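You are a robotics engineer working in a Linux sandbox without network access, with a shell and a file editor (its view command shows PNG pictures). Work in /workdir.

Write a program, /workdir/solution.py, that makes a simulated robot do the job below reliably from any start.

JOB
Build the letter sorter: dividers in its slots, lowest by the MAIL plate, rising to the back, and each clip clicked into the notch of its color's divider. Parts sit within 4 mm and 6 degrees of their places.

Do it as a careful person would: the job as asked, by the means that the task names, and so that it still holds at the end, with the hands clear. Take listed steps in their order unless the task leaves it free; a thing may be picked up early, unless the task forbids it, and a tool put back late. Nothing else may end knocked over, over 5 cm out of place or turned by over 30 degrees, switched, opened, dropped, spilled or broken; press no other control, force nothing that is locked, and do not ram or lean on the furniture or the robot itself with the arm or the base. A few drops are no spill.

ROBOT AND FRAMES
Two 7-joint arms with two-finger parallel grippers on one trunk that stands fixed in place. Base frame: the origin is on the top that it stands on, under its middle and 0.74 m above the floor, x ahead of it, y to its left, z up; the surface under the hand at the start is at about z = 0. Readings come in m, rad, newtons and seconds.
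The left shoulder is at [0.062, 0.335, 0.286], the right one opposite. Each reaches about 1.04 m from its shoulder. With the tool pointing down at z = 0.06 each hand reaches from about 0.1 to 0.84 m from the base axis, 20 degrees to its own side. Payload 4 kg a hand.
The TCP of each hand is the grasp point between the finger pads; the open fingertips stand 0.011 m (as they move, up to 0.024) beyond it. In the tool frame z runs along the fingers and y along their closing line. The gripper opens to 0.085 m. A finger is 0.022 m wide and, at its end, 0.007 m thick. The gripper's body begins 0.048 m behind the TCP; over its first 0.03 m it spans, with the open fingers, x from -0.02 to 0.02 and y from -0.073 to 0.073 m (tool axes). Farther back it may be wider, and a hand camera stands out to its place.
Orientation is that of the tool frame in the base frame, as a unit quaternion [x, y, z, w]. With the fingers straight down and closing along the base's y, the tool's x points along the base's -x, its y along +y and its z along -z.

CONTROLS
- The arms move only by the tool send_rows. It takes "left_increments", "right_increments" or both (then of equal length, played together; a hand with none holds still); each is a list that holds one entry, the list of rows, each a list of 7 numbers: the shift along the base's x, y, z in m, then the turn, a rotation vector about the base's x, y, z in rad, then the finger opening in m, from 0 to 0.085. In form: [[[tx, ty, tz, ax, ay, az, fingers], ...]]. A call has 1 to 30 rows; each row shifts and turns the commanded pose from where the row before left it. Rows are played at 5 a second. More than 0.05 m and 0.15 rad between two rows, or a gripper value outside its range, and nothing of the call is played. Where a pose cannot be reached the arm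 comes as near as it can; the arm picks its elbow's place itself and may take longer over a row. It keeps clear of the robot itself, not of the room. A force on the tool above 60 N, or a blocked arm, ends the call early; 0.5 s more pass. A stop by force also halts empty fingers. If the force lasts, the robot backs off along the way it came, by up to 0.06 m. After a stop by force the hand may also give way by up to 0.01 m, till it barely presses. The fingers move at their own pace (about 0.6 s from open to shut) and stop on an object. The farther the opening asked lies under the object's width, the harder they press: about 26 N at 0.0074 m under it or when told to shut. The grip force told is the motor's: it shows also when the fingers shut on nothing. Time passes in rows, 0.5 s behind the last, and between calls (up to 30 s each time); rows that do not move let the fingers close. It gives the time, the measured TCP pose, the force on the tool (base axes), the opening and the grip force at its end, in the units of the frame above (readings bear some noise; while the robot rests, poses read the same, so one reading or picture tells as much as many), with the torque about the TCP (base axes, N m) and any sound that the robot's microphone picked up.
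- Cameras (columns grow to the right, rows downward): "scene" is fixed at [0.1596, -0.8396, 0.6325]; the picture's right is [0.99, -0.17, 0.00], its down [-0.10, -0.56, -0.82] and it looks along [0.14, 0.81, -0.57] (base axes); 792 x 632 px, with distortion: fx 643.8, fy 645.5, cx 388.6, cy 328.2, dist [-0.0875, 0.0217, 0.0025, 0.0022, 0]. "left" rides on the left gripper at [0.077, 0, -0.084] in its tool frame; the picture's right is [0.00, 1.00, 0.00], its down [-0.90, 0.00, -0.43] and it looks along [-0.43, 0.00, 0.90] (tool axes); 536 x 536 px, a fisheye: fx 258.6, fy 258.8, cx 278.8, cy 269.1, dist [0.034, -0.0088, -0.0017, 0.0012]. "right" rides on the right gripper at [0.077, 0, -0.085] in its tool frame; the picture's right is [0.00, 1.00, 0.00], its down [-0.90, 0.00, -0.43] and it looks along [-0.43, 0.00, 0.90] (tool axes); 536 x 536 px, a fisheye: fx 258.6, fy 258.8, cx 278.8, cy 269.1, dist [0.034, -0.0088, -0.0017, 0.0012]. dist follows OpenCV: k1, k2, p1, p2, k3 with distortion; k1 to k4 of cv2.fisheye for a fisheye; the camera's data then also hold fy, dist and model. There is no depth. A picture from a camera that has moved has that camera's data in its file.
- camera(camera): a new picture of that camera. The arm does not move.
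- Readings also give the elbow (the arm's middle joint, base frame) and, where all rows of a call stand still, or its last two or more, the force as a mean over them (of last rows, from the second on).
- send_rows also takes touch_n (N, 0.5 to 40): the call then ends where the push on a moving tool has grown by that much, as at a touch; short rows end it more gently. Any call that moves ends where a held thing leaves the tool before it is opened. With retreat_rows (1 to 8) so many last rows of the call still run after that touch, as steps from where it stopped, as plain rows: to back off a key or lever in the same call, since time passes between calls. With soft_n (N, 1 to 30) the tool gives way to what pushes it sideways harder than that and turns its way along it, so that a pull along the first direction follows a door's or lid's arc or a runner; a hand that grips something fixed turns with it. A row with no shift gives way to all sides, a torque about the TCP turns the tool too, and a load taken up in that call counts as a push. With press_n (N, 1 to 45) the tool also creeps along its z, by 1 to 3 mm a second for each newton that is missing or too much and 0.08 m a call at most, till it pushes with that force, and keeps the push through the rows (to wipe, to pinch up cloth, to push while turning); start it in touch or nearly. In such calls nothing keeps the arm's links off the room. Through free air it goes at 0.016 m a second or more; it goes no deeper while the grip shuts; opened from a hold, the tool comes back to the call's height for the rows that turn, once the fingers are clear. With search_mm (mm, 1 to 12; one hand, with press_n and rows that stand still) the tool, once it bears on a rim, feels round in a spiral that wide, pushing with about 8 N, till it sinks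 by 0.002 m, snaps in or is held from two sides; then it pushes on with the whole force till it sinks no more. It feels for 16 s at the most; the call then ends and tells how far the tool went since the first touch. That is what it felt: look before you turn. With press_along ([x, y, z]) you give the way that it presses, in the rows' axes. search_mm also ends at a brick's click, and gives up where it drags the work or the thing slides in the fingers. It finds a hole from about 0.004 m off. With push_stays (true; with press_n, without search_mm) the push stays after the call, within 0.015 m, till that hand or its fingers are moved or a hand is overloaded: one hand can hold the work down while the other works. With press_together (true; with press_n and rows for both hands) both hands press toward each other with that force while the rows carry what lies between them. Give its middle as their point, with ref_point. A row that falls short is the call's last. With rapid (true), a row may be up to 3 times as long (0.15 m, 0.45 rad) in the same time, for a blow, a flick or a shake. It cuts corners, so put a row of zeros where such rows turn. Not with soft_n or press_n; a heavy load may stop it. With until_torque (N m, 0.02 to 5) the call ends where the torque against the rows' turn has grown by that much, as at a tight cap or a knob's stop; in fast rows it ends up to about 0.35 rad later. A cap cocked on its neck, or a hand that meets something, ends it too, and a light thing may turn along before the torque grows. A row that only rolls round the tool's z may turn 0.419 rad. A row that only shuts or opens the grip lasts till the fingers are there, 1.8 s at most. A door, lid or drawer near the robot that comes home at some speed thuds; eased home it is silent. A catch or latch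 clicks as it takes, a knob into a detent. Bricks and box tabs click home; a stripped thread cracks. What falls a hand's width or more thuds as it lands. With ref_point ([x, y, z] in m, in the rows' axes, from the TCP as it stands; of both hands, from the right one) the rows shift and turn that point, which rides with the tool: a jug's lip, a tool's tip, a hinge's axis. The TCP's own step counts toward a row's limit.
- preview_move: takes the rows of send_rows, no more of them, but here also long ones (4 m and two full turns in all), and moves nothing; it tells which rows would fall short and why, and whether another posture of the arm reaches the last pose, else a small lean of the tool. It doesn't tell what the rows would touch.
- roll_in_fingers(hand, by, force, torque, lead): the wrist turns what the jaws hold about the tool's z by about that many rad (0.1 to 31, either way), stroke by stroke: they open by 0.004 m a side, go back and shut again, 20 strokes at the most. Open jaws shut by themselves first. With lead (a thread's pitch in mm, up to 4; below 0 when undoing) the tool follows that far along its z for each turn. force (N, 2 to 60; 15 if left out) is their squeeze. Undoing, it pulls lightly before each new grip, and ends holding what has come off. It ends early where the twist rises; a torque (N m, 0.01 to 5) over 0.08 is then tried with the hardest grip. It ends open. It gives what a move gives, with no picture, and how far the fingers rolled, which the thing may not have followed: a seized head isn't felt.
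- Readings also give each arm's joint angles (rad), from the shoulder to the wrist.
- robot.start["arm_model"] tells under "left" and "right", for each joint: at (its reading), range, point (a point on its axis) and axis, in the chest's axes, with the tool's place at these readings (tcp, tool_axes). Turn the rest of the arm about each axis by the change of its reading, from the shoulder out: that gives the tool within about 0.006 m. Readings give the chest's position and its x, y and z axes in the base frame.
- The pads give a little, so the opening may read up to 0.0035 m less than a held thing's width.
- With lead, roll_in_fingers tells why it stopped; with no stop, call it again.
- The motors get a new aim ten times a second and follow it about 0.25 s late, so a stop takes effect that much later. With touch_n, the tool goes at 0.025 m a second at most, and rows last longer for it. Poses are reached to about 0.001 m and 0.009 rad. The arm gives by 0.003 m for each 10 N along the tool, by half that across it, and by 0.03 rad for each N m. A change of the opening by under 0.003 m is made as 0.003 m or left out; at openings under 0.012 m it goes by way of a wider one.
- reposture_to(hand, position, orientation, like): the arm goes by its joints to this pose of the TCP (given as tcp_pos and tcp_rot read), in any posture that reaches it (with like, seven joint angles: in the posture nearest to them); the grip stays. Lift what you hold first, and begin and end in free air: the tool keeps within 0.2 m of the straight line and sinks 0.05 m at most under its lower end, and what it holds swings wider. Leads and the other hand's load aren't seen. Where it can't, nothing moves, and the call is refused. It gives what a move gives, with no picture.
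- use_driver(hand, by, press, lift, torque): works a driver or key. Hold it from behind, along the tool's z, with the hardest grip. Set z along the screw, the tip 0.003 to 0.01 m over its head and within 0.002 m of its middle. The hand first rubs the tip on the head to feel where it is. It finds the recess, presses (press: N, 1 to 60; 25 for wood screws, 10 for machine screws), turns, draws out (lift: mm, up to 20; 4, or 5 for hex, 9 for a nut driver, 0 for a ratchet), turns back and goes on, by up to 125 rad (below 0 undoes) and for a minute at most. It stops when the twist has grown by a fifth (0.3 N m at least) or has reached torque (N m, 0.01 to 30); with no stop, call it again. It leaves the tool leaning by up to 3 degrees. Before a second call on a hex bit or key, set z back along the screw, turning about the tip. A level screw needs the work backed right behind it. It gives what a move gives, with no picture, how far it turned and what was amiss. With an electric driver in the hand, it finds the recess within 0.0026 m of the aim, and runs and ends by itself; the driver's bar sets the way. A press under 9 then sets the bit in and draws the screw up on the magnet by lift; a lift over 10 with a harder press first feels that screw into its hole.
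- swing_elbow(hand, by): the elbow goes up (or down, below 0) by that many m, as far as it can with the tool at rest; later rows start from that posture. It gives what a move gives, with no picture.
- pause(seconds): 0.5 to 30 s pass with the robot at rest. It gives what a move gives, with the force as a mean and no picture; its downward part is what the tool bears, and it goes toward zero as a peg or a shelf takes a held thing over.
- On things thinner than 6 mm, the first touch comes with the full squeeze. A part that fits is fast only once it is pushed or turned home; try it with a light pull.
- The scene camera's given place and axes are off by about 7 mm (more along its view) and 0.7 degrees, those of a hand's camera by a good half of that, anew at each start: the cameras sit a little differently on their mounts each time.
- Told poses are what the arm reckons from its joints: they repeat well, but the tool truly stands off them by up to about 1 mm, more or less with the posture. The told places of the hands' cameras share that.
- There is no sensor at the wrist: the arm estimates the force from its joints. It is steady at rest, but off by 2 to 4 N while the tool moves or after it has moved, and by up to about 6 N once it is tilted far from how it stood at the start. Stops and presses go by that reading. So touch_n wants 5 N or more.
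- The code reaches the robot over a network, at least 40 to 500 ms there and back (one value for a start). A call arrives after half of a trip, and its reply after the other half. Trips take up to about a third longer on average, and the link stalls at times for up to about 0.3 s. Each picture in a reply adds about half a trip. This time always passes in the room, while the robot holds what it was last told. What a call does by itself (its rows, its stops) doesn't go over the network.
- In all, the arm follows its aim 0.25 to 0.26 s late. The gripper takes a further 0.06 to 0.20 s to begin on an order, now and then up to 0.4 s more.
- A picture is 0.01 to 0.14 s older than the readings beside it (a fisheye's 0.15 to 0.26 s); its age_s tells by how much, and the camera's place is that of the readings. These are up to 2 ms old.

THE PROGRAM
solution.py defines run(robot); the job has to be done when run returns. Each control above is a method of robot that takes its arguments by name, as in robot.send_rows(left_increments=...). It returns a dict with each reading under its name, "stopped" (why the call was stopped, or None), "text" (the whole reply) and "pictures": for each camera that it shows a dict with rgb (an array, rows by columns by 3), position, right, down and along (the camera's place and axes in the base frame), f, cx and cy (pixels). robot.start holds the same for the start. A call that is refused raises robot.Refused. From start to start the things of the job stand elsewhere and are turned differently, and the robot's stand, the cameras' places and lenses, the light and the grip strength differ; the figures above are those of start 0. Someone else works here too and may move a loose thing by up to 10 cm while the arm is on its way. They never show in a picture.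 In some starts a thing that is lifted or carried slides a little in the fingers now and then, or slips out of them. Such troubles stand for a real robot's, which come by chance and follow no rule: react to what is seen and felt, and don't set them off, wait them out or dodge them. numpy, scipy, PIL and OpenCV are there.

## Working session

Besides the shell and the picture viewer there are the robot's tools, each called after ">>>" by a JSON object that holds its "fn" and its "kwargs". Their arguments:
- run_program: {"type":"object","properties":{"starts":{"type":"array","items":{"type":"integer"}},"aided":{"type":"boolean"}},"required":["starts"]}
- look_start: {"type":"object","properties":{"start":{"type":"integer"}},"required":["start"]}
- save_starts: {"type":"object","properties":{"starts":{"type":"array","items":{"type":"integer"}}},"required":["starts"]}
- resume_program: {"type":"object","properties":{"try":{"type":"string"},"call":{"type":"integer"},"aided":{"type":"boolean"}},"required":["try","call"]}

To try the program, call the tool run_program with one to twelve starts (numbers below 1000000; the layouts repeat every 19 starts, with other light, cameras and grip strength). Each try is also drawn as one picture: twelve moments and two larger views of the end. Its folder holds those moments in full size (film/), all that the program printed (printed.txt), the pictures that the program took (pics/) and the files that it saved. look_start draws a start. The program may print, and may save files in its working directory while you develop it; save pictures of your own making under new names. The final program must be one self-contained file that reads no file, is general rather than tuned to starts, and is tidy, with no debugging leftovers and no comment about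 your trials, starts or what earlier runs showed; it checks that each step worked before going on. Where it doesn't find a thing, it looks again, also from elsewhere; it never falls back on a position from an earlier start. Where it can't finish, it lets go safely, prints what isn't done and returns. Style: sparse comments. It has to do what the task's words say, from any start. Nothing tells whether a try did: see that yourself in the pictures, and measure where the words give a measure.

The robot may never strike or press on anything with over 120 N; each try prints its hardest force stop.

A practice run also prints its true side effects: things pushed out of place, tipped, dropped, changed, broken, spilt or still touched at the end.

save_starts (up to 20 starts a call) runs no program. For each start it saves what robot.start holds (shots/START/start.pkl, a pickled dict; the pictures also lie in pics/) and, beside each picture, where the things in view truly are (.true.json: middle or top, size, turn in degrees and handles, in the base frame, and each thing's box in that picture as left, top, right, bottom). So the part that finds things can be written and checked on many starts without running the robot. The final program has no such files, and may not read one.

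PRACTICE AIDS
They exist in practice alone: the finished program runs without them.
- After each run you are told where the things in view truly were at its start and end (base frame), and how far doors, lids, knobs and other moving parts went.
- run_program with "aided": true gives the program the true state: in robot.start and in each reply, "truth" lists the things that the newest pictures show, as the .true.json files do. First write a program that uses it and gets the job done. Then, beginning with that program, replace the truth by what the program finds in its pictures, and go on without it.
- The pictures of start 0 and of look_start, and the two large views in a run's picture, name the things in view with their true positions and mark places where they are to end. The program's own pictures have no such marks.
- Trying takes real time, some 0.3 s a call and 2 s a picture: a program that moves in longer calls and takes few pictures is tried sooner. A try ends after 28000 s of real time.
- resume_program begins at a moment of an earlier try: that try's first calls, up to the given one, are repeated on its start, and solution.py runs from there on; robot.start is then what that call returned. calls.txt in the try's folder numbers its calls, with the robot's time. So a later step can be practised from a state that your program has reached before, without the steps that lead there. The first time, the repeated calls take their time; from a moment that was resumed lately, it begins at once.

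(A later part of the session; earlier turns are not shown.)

```bash
cd /workdir && cat src/5_hand.py src/6_grasps.py
```

```text
# ---------------------------------------------------------------- moving a hand

def ball_centers(poses, balls):
    return balls[:, :3] @ np.swapaxes(poses[..., :3, :3], -1, -2) + poses[..., None, :3, 3]


def bottom(poses, balls):
    """The height of the lowest point of the balls, for each tool pose."""
    return (ball_centers(poses, balls)[..., 2] - balls[:, 3]).min(-1)


class Hand:
    def __init__(self, name, cell):
        start = cell.robot.start
        self.name, self.cell, self.robot = name, cell, cell.robot
        self.arm = Arm(start["arm_model"][name], np.array(start["chest position"]))
        self.opening = OPEN
        self.held, self.hold, self.origin, self.grasp = None, None, None, None
        self.correction, self.snapped = np.eye(4), False
        self.mounts = [inverse(self.pose) @ camera_pose(start["pictures"][name])]
        homes = np.array([shift(PARKING[name]) @ turn(Z, spin) @ DOWN for spin in range(0, 360, 45)])
        q, good = self.arm.solve(homes, self.arm.seeds(homes)[:, 2])
        self.home = q[np.where(good, self.arm.strain(q) + 0.1 * np.abs(q[:, 6]), np.inf).argmin()]

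    def reading(self, key):
        return self.cell.reply[f"{self.name}_{key}"]

    @property
    def other(self):
        return next(hand for hand in self.cell.hands if hand is not self)

    @property
    def q(self):
        return np.array(self.reading("joint angles"))

    @property
    def width(self):
        return self.reading("gripper_width")

    @property
    def pose(self):
        return frame(Rotation.from_quat(self.reading("tcp_rot")).as_matrix(), self.reading("tcp_pos"))

    @property
    def mount(self):
        return squared(np.mean(self.mounts, 0))

    def nudge(self, motion):
        """Correct the camera's place, by a motion about the spot at which it was calibrated."""
        pivot = inverse(self.mount) @ shift(0, 0, FOCUS)
        self.correction = pivot @ motion @ inverse(pivot) @ self.correction

    def load(self):
        return self.held.balls(self.hold) if self.held else np.zeros((0, 4))

    def arm_balls(self, q=None):
        links = self.arm.link_centers(self.arm.forward(self.q if q is None else q)[0])[0]
        return np.vstack([self.arm.pedestal, np.c_[links, self.arm.radii]])

    def body(self, parked=False):
        """Balls that the other arm keeps away from."""
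        q, pose = (self.home, self.arm.forward(self.home)[2][0]) if parked else (self.q, self.pose)
        return np.vstack([self.arm_balls(q), placed(pose, np.vstack([HULL, self.load()]) + (0, 0, 0, 0.02))])

    def room(self, q, tool, other):
        """The least spare room in each posture, beyond the margins kept from the robot itself and the wall."""
        points, _, poses = self.arm.forward(q)
        links, radii = self.arm.link_centers(points), self.arm.radii
        fixed = np.vstack([TRUNK, other])
        own = np.vstack([fixed, self.arm.pedestal])
        tips = ball_centers(poses, tool)
        shaft = ball_centers(poses, np.array([(0, 0, -back, 0) for back in (0.04, 0.1, 0.16)]))
        upper_arm = np.linalg.norm(tips[:, :, None] - links[:, None, 4:12], axis=-1) - tool[:, 3, None]
        return np.min([ball_gaps(tips, tool[:, 3], own) - 0.01, upper_arm.min((1, 2)) - 0.075,
                       ball_gaps(shaft, np.zeros(3), self.other.arm.pedestal) - 0.075,
                       ball_gaps(links[:, 4:-9], radii[4:-9], fixed) - 0.022,
                       ball_gaps(links[:, -9:], radii[-9:], own) - 0.024,
                       (links[:, 8:-5, 2] - radii[8:-5]).min(1) - 0.14,
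                       (SIDE_ROOM - links[..., 1] - radii).min(1), (SIDE_ROOM - tips[..., 1] - tool[:, 3]).min(1)], 0)

    def postures(self, poses, other, lift=0.0, near=None):
        """For each pose the best posture above it and its cost, which includes the way from the posture `near`."""
        seeds = self.arm.seeds(poses)
        count = seeds.shape[1]
        targets = np.repeat(poses, count, 0)
        rises = np.maximum(SAFE_HEIGHT - bottom(targets, HULL), lift)
        q, good = self.arm.solve(targets, seeds.reshape(-1, 7))
        cost, alive = np.where(good, 0.0, np.inf), np.flatnonzero(good)
        for share in (0, 0.25, 0.5, 0.75, 1):
            if not len(alive):
                break
            raised = targets[alive]
            raised[:, 2, 3] += share * rises[alive]
            moved, good = self.arm.solve(raised, q[alive], 6)
            strain = self.arm.strain(moved)
            good &= (np.abs(moved - q[alive]).max(1) < 0.7) & np.isfinite(strain) & (self.room(moved, HULL, other) > 0)
            cost[alive[~good]] += np.inf if share <= 0.5 else 2.5 - 2 * share
            alive = alive[good]
            q[alive], cost[alive] = moved[good], np.maximum(cost[alive], strain[good])
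        alive = np.flatnonzero(np.isfinite(cost))
        if near is not None and len(alive):
            line = np.linspace(np.broadcast_to(near, (len(poses), 7))[alive // count], q[alive], 7)
            room = self.room(line.reshape(-1, 7), HULL, other).reshape(len(line), -1)
            cost[alive] += 0.12 * np.abs(line[-1] - line[0]).max(1) + 2 * (room[1:].min(0) < 0)
        best = cost.reshape(-1, count).argmin(1) + count * np.arange(len(poses))
        return q[best], cost[best]

    def passable(self, a, b, tool, other):
        """Whether the straight joint move keeps off the robot and, but near its ends, above all on the desk."""
        q = np.linspace(a, b, 4 + int(np.abs(b - a).max() / 0.06))
        poses = self.arm.forward(q)[2]
        path = poses[:, :3, 3]
        if np.linalg.norm(path - np.linspace(path[0], path[-1], len(q)), axis=1).max() > 0.17:
            return False
        if path[:, 2].min() < min(path[0, 2], path[-1, 2]) - 0.04:
            return False
        room = self.room(q, tool, other)
        if (room < min(0, room[0], room[-1]) - 0.002).any():
            return False
        low = bottom(poses, tool)
        needed = [low[end] - 0.004 + 0.3 * np.linalg.norm(path[:, :2] - path[end, :2], axis=1) for end in (0, -1)]
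        gaps = (self.cell.gaps(ball_centers(poses, tool)) - tool[:, 3]).min(1)
        return bool((low >= np.minimum(SAFE_HEIGHT - 0.006, np.min(needed, 0))).all()
                    and (gaps >= min(0.008, gaps[0], gaps[-1]) - 0.002).all())

    def waypoints(self, goal, tool, other):
        """The present posture, the goal, and postures in free air that may lie on a way between them."""
        line = np.linspace(self.q, goal, 5)
        poses = self.arm.forward(line)[2]
        targets = [frame(pose[:3, :3], place)
                   for pose, (x, y, z) in zip(poses, np.linspace(poses[0, :3, 3], poses[-1, :3, 3], len(line)))
                   for place in ((x, y, z + 0.06), (x, y, max(z, 0.33)), (x + 0.08, 0.85 * y, max(z, 0.3)),
                                 (0.38, 0.7 * y, 0.28), (0.4, 0.5 * (y + self.arm.points[0, 1]), 0.38))]
        vias, good = self.arm.solve(np.array(targets), np.repeat(line, len(targets) // len(line), 0))
        good &= np.isfinite(self.arm.strain(vias)) & (self.room(vias, tool, other) > 0)
        return np.vstack([self.q, goal, self.home, vias[good]])

    def travel(self, goal):
        """Go to a posture by the shortest chain of joint moves that touch nothing; False where there is none."""
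        tool, other = np.vstack([HULL, self.load()]), self.other.body()
        nodes = self.waypoints(goal, tool, other)
        lengths = np.abs(nodes[:, None] - nodes).max(2) + 0.3
        passable = functools.cache(lambda a, b: self.passable(nodes[a], nodes[b], tool, other))
        here, refusals = 0, 0
        while here != 1:
            onward, legs = dijkstra(lengths.T, indices=1, return_predecessors=True)[1], []
            if onward[here] < 0 or refusals > 12:
                return False
            node = here
            while node != 1:
                legs.append((node, onward[node]))
                node = onward[node]
            blocked = next((leg for leg in legs if not passable(*leg)), None)
            if not blocked and self.reposture(nodes[onward[here]]):
                here = onward[here]
            else:
                lengths[blocked or legs[0]] = np.inf
                refusals += not blocked
        return True

    def park(self):
        return np.abs(self.q - self.home).max() < 0.3 or self.travel(self.home)

    def reposture(self, q):
        pose = self.arm.forward(q)[2][0]
        try:
            self.cell.reply = self.robot.reposture_to(
                hand=self.name, position=pose[:3, 3].tolist(), like=q.tolist(),
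                orientation=Rotation.from_matrix(pose[:3, :3]).as_quat().tolist())
        except self.robot.Refused:
            return False
        self.check_grip()
        if self.cell.reply["stopped"]:
            raise Trouble(f"the {self.name} arm was stopped: {self.cell.reply['stopped']}")
        return True

    def rows(self, move, spin=(0, 0, 0), step=0.015):
        count = int(np.ceil(max(np.linalg.norm(move) / step, np.linalg.norm(spin) / 0.1, 1)))
        return [[*(np.r_[move, spin] / count).tolist(), float(self.opening)]] * count

    def rows_to(self, pose, step=0.015):
        now = self.pose
        return self.rows(pose[:3, 3] - now[:3, 3], rotation_between(now, pose), step)

    def send(self, rows, **options):
        """Play rows; returns why they were stopped, if they were."""
        for first in range(0, len(rows), 30):
            self.cell.reply = self.robot.send_rows(**{f"{self.name}_increments": [rows[first:first + 30]]}, **options)
            self.snapped |= "snap" in self.cell.reply["text"]
            self.check_grip()
            if self.cell.reply["stopped"]:
                return self.cell.reply["stopped"]
        return None

    def rows_along(self, poses):
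        return [[*np.r_[b[:3, 3] - a[:3, 3], rotation_between(a, b)].tolist(), float(self.opening)]
                for a, b in zip(poses, poses[1:])]

    def can_follow(self, poses):
        preview = self.robot.preview_move(**{f"{self.name}_increments": [self.rows_along([self.pose, *poses])]})
        return "fall short" not in preview["text"]

    def approach(self, pose):
        """Move to a pose where nothing should be in the way, ready to stop at a touch."""
        for _ in range(2):
            if not self.send(self.rows_to(pose), touch_n=8) or distance(self.pose, pose) < 0.002:
                return
        raise Trouble(f"the {self.name} hand met something on its way")

    def settle(self, pose, point=(0, 0, 0)):
        """Take up what is left of the way to a pose, as judged at a point of the tool's frame."""
        for _ in range(3):
            miss = carry(self.pose, point) - carry(pose, point)
            if np.linalg.norm(miss) < 0.0005 and np.linalg.norm(rotation_between(self.pose, pose)) < 0.005:
                return
            self.send(self.rows_to(pose))

    def feel_down(self, depth):
        """Sink straight down till something is touched; returns how far the hand went."""
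        height = self.pose[2, 3]
        self.send(self.rows(-depth * Z, step=0.003), touch_n=6)
        return height - self.pose[2, 3]

    def ground_fingertips(self, pose, span):
        """Feel for what a thin part lies on, and stop where the closing fingers will just reach it."""
        advance = fingertip(span) - fingertip(self.width)
        above = shift(0, 0, 0.007) @ pose @ shift(0, 0, advance)
        self.approach(above)
        self.settle(above)
        self.feel_down(0.013)
        self.settle(self.pose @ shift(0, 0, -advance))

    def search(self, force):
        """Feel around on a rim for the way down; returns how far the hand sank."""
        height = self.pose[2, 3]
        self.send(self.rows((0, 0, 0)) * 2, press_n=force, press_along=[0, 0, -1], search_mm=4)
        return height - self.pose[2, 3]

    def press(self, forces):
        """Push straight down, harder each time, till a snap is heard."""
        for force in forces:
            if not self.snapped:
                self.send(self.rows((0, 0, 0)) * 8, press_n=force, press_along=[0, 0, -1])

    def low_way(self, goal, posture, above):
        """Tool poses on the straight way to `above` over the goal, each as low as the things beneath it allow.

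        The tool turns as it would in a joint move to the posture."""
        start = self.pose
        steps = np.arange(2 + int(max(distance(start, goal) / 0.012, np.linalg.norm(posture - self.q) / 0.06)))
        poses = self.arm.forward(np.linspace(self.q, posture, len(steps)))[2]
        poses[:, :3, 3] = np.linspace(start[:3, 3], goal[:3, 3], len(steps))
        balls, margin = np.vstack([gripper_balls(self.width), self.load()]), 0.012 + 0.1 * self.held.size.max()
        poses[:, 2, 3] += CARRY_HEIGHT - bottom(poses, balls)
        centers, heights = ball_centers(poses, balls), poses[:, 2, 3].copy()
        for rise in np.arange(0, SAFE_HEIGHT, 0.005):
            blocked = (self.cell.gaps(centers + rise * Z, 0.01) - balls[:, 3]).min(1) < margin
            heights[blocked] = poses[blocked, 2, 3] + rise + 0.005
        heights[[0, -1]] = np.maximum(heights[[0, -1]], (start[2, 3], goal[2, 3] + above))
        poses[:, 2, 3] = (heights - 0.015 * np.clip(np.abs(steps[:, None] - steps) - 1, 0, None)).max(1)
        return poses

    def has_room_along(self, poses, posture):
        q, good = self.arm.solve(poses, np.linspace(self.q, posture, len(poses)))
        room = self.room(np.vstack([self.q, q]), HULL, self.other.body())
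        return good.all() and np.isfinite(self.arm.strain(q)).all() and room.min() > min(0, room[0]) - 0.005

    def ferry(self, goals, above):
        """Carry the held part over the handiest goal: low and straight if the arm can, else high over everything."""
        if not self.other.park():
            raise Trouble(f"the {self.other.name} arm is in the way")
        lift = SAFE_HEIGHT - bottom(goals[0], self.load())
        q, cost = self.postures(np.array(goals), self.other.body(), lift, near=self.q)
        choices = [k for k in np.argsort(cost) if np.isfinite(cost[k])]
        for k in choices:
            way = self.low_way(goals[k], q[k], above)
            if self.has_room_along(way, q[k]) and self.can_follow([*way[::1 + len(way) // 28], goals[k]]):
                if self.send(self.rows_to(way[0])) or self.send(self.rows_along(way)):
                    raise Trouble(f"the {self.name} hand met something on its way")
                return
        self.rise()
        if not any(self.travel(q[k]) for k in choices):
            raise Trouble(f"the {self.name} hand finds no way to its goal")

    def lift(self, height):
        self.send(self.rows(height * Z))

    def rise(self):
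        """Go straight up till the hand and its load are above all on the desk, as far as the arm reaches."""
        needed = SAFE_HEIGHT - bottom(self.pose, np.vstack([HULL, self.load()]))
        q, reached = self.q[None], 0
        for height in np.linspace(0, needed, 9)[1:] if needed > 0.002 else ():
            q, good = self.arm.solve((shift(0, 0, height) @ self.pose)[None], q, 8)
            if not good[0] or q[0, 3] < 0.3:
                break
            reached = height
        if reached:
            self.lift(reached)

    def set_opening(self, opening):
        if opening != self.opening:
            self.opening = opening
            self.send(self.rows((0, 0, 0)) * 2)

    def grip(self, part, grasp):
        self.set_opening(max(grasp.span - SQUEEZE, 0.0))
        if not -0.0025 < self.width - grasp.span < 0.0012:
            self.set_opening(grasp.span + SPARE)
            raise Trouble(f"the fingers did not close on the {part.name}")
        hold = inverse(self.pose) @ part.pose
        hold = twist(np.r_[0, 0, 0, np.cross((hold @ grasp.pose)[:3, 1], Y)]) @ hold
        self.hold = shift(-(hold @ grasp.pose)[1, 3] * Y) @ hold
        self.held, self.origin, self.grasp = part, self.pose, grasp

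    def play(self, slide):
        """How far the held part may have slid and swung."""
        return leeway(3, (15, 2, 4)) if self.grasp.by_ear else leeway((slide, 0, slide), (0, 10, 0))

    def check_grip(self):
        if self.held and self.width < self.grasp.span - 0.003:
            part, self.held = self.held, None
            raise Trouble(f"the {part.name} slipped out of the fingers")

    def release(self):
        self.held.put(self.pose @ self.hold)
        self.held = None
        self.set_opening(max(self.grasp.span + LET_GO, 0.013))

    def picture(self):
        self.cell.reply = self.robot.pause(seconds=0.5)
        self.check_grip()
        picture = self.robot.camera(camera=self.name)["pictures"][self.name]
        self.mounts.append(inverse(self.pose) @ camera_pose(picture))
        view = View(picture, self)
        if self.held:
            self.held.put(view.tool @ self.hold)
        return view

    def aim(self, eye, points, spins=range(0, 360, 30)):
        """Bring the camera to `eye` so that it shows the points; False if it can't be done."""
        self.set_opening(OPEN)
        eye, mount, tool = np.asarray(eye, float), self.mount, gripper_balls(OPEN)
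        sight = unit(np.mean(points, 0) - eye)
        lean = np.degrees(np.arccos(-sight[2]))
        poses, costs = [], []
        for spin, share in itertools.product(spins, (0, 0.3, 0.6, 0.9)):
            pose = turn(unit(np.cross(-Z, sight)), share * lean) @ turn(Z, spin) @ DOWN
            pose[:3, 3] = eye - pose[:3, :3] @ mount[:3, 3]
            local = carry(inverse(pose), points)
            rays = unit(carry(inverse(mount), local))
            hidden = np.maximum(np.clip((0.7 - rays[:, 2]) / 0.2, 0, 1), behind_balls(mount[:3, 3], local, tool))
            if hidden.mean() < 0.4 and bottom(pose, HULL) > SAFE_HEIGHT - 0.03:
                poses.append(pose)
                costs.append(5 * hidden.mean() + share * lean / 200)
        if not poses:
            return False
        q, cost = self.postures(np.array(poses), self.other.body(), near=self.q)
        cost += costs
        return any(np.isfinite(cost[k]) and self.travel(q[k]) for k in np.argsort(cost)[:3])


# ---------------------------------------------------------------- choosing grasps

Grasp = namedtuple("Grasp", "pose span cost by_ear", defaults=[False])
Plan = namedtuple("Plan", "cost hand grasp opening hover goal")


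def pinches(tip, up, toward, tilt, span, cost):
    """Both grasps with the fingertips' middle at `tip` and the hand leaning from `up` toward another axis."""
    back, closing = np.cos(np.radians(tilt)) * up + np.sin(np.radians(tilt)) * toward, np.cross(up, toward)
    return [Grasp(frame(np.column_stack([np.cross(back, y), y, -back]), tip + fingertip(span) * back), span, cost)
            for y in (closing, -closing)]


def corner_drop(tilt):
    """How far a tilted finger's lower corner hangs below the middle of its tip."""
    return FINGER_WIDTH / 2 * abs(np.sin(np.radians(tilt)))


def clip_extent(axis):
    return CLIP_SIZE @ np.abs(axis)


def deep_as_may_be(up, tilt, clearance):
    """The fingertips' offset from a clip's middle that keeps them clear of what it rests on."""
    return up * max(corner_drop(tilt) + clearance - clip_extent(up) / 2, -0.004)


def next_up(up):
    """Which of a clip's axes is to point up after the next quarter turn."""
    return Y if up[2] < 0 else Z


def onward_grasps(up):
    """A standing clip is taken from the top; any other with the hand leaning, to be tipped by a quarter turn."""
    if up[2] > 0:
        return [grasp for tilt in (0, -10, 10, -20, 20)
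                for grasp in pinches(-0.001 * Z, Z, X, tilt, CLIP_SIZE[1], abs(tilt) / 25)]
    then = next_up(up)
    return [grasp for tilt in (38, 45, 52)
            for grasp in pinches(deep_as_may_be(up, tilt, 0.002) + deep_as_may_be(then, 90 - tilt, 0.0035),
                                 up, then, tilt, clip_extent(np.cross(up, then)), 0)]


def shifting_grasps(up):
    return [grasp for toward in (np.roll(up, 1), np.roll(up, 2)) for tilt in (0, -15, 15, -30, 30)
            for grasp in pinches(deep_as_may_be(up, tilt, 0.003), up, toward, tilt, clip_extent(np.cross(up, toward)),
                                 abs(tilt) / 100)]


def ear_grasps(up, side, tilt):
    """A lying divider is pinched between a wall of its notch and its end, askew so as to pass the rounded corner.

    The finger in the notch goes as deep as the notch's floor and the board's underside allow."""
    across, toward = turn(Y, 10 * side)[:3, [0, 2]].T
    lean, depth, floor = np.radians(tilt), DIVIDER_THICKNESS - 0.0003, 0.0005 - NOTCH_DEPTH
    half = FINGER_WIDTH / 2 * np.cos(lean)
    outward = floor + (depth / np.tan(lean) - half if tilt > 0 else half - depth * np.tan(lean))
    span = 0.0661
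    tip = side * (NOTCH_LENGTH * X + span * across) / 2 + outward * toward
    tip += (corner_drop(tilt) + DIVIDER_THICKNESS / 2 - depth) * up
    return [grasp._replace(by_ear=True) for grasp in pinches(tip, up, toward, tilt, span, 1 + 0.2 * (tilt < 0))
            if grasp.pose[:3, 0] @ up > -0.45]


PUSHES = pinches(CLIP_SIZE[2] / 2 * Z, Z, X, 0, 0.0, 0)
FACE_GRASPS = [grasp for along in (0, -0.034, 0.034, -0.05, 0.05, -0.066, 0.066)
               for tilt in (0, -12, 12, -24, 24, -36, 36) for depth, extra in ((0.029, 0), (0.021, 0.2))
               for grasp in pinches(along * X - depth * Z, Z, X, tilt, DIVIDER_THICKNESS,
                                    14 * abs(along) + abs(tilt) / 60 + extra)]
EAR_GRASPS = [grasp for key in itertools.product((Y, -Y), (-1, 1), (-25, 0, 34, 45)) for grasp in ear_grasps(*key)]


class Planner:
    """Weighs the ways to take a part and bring it somewhere, as if the parts in `without` were gone."""

    def __init__(self, cell, part, without=()):
        self.cell, self.part, self.ignored = cell, part, [part, *without]

    def crowding(self, tools, opening, but):
        """A cost for how near the gripper comes to other things on its ways to and from each pose."""
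        balls = gripper_balls(opening)
        centers, back = ball_centers(tools, balls), -STANDOFF * tools[:, None, :3, 2]
        cost = 25 * np.clip(0.035 - bottom(tools, HULL[HULL[:, 2] < -0.08]), 0, None)
        parts, clutter = np.full((2, len(tools)), np.inf)
        for offset in (*np.outer((0, 0.01, 0.02, 0.035, 0.05, 0.07, 0.09, 0.11), Z), back / 2, back, back + 0.03 * Z):
            parts = np.minimum(parts, (self.cell.part_gaps(centers + offset, [*self.ignored, *but]) - balls[:, 3]).min(1))
            clutter = np.minimum(clutter, (self.cell.clutter.gaps(centers + offset) - balls[:, 3]).min(1))
        cost += 120 * np.clip(0.008 - parts, 0, None) + 100 * np.clip(0.018 - clutter, 0, None)
        return np.where((parts > 0.0005) & (clutter > -0.008) & (bottom(tools, balls) > 0.0005), cost, np.inf)

    def costs(self, poses, grasps, spare, but=(), starts=None):
        """The cost and the posture above for each hand, pose of the part and grasp, opened by `spare`.

        With `starts`, a posture for each hand and grasp, the way from there counts too."""
        tools = np.array(poses)[:, None] @ np.array([grasp.pose for grasp in grasps])
        spans = np.array([grasp.span for grasp in grasps])
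        crowding = np.zeros(tools.shape[:2])
        for span in set(spans):
            chosen = tools[:, spans == span].reshape(-1, 4, 4)
            crowding[:, spans == span] = self.crowding(chosen, span + spare, but).reshape(len(poses), -1)
        free = np.isfinite(crowding)
        cost, hovers = np.full((2, *free.shape), np.inf), np.zeros((2, *free.shape, 7))
        lift = SAFE_HEIGHT - carry(poses[0], self.part.middle + self.part.size * CORNERS)[:, 2].min()
        for k, hand in enumerate(self.cell.hands):
            if free.any() and not hand.held:
                near = None if starts is None else starts[k, np.nonzero(free)[1]]
                hovers[k, free], cost[k, free] = hand.postures(tools[free], hand.other.body(parked=True), lift, near)
        return cost + crowding, hovers

    def whim(self, *shape):
        """Random costs that grow with the setbacks, so that what has failed is not tried the same way forever."""
        return 0.7 * np.clip(self.cell.setbacks - 1, 0, 4) * self.cell.random.random(shape)

    def plans(self, grasps, goals, onward=0.0, but=(), spares=(SPARE, LET_GO)):
        """The plans, cheapest first; `onward` is what it costs to go on from each goal."""
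        for spare in spares:
            take, hovers = self.costs([self.part.pose], grasps, spare)
            usable = np.flatnonzero(np.isfinite(take[:, 0]).any(0))
            if len(usable):
                break
        onward = onward + self.whim(len(goals))
        worthy = np.flatnonzero(np.isfinite(onward))
        if not len(usable) or not len(worthy):
            return []
        total = self.costs(goals[worthy], [grasps[k] for k in usable], min(spare, LET_GO), but, hovers[:, 0, usable])[0]
        total += take[:, :, usable] + onward[worthy, None] + self.whim(2, 1, len(usable)) + (SPARE - spare) * 100
        plans = [Plan(total[h, :, column].min() + grasps[k].cost, hand, grasps[k], grasps[k].span + spare,
                      hovers[h, 0, k], goals[worthy[total[h, :, column].argmin()]])
                 for h, hand in enumerate(self.cell.hands) for column, k in enumerate(usable)]
        return sorted((plan for plan in plans if np.isfinite(plan.cost)), key=lambda plan: plan.cost)

    def plans_to_desk(self, grasps, up, following, count, extra=0.0, spares=(SPARE, LET_GO)):
        """Plans that lay the part on a free spot, with that axis up, where one of the following grasps fits."""
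        part = self.part
        rest = frame(np.array([np.roll(up, 1), np.cross(up, np.roll(up, 1)), up]), part.size @ np.abs(up) / 2 * Z)
        spots = self.cell.clutter.spots(part, [other for other in self.cell.parts() if other is not part], count)
        goals = np.array([shift(*spot, 0) @ turn(Z, yaw) @ rest @ shift(-part.middle)
                          for spot in spots for yaw in range(0, 360, 30)])
        if not spots:
            return []
        onward = (self.costs(goals, following, spares[0])[0] + [grasp.cost for grasp in following]).min((0, 2))
        return self.plans(grasps, goals, onward + extra, spares=spares)

    def shifting_plans(self, count, extra=0.0):
        up = self.part.up
        return self.plans_to_desk(shifting_grasps(up), up, onward_grasps(up), count, extra)

    def plans_for_seat(self, carrier, reluctance):
        """The next moves toward the part's seat; `reluctance` is the cost of one that only shifts it."""
        plans = (self.clip_plans if isinstance(self.part, Clip) else self.divider_plans)(carrier, reluctance)
        return sorted(plans, key=lambda plan: plan.cost)

    def clip_plans(self, divider, reluctance):
        """A standing clip goes to its divider and any other is tipped, unless it had better be shifted first."""
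        up = self.part.up
        for count in (5, 16):
            if up[2] > 0:
                plans = self.plans(onward_grasps(up), self.part.seats(divider), but=self.cell.base.carried)
            else:
                plans = self.plans_to_desk(onward_grasps(up), next_up(up), onward_grasps(next_up(up)), count)
            if not plans or plans[0].cost > reluctance:
                plans += self.shifting_plans(count, reluctance)
            if plans:
                break
        return plans

    def divider_plans(self, base, reluctance):
        """A standing divider is taken by its faces; a fallen one by an ear, if need be to lay it handier first."""
        seats, up = self.part.seats(base), np.copysign(1, self.part.pose[2, 1]) * Y
        plans = self.plans(FACE_GRASPS, seats)
        if not plans or self.part.pose[2, 2] < 0.95:
            plans += self.plans(EAR_GRASPS, seats, spares=[LET_GO])
        if min((plan.cost for plan in plans), default=np.inf) > 2 + reluctance:
            tipping = [grasp for grasp in EAR_GRASPS if grasp.pose[2, 2] < -0.3]
            plans += self.plans_to_desk(EAR_GRASPS, up, tipping, 8, reluctance, spares=[LET_GO])
        return plans
```

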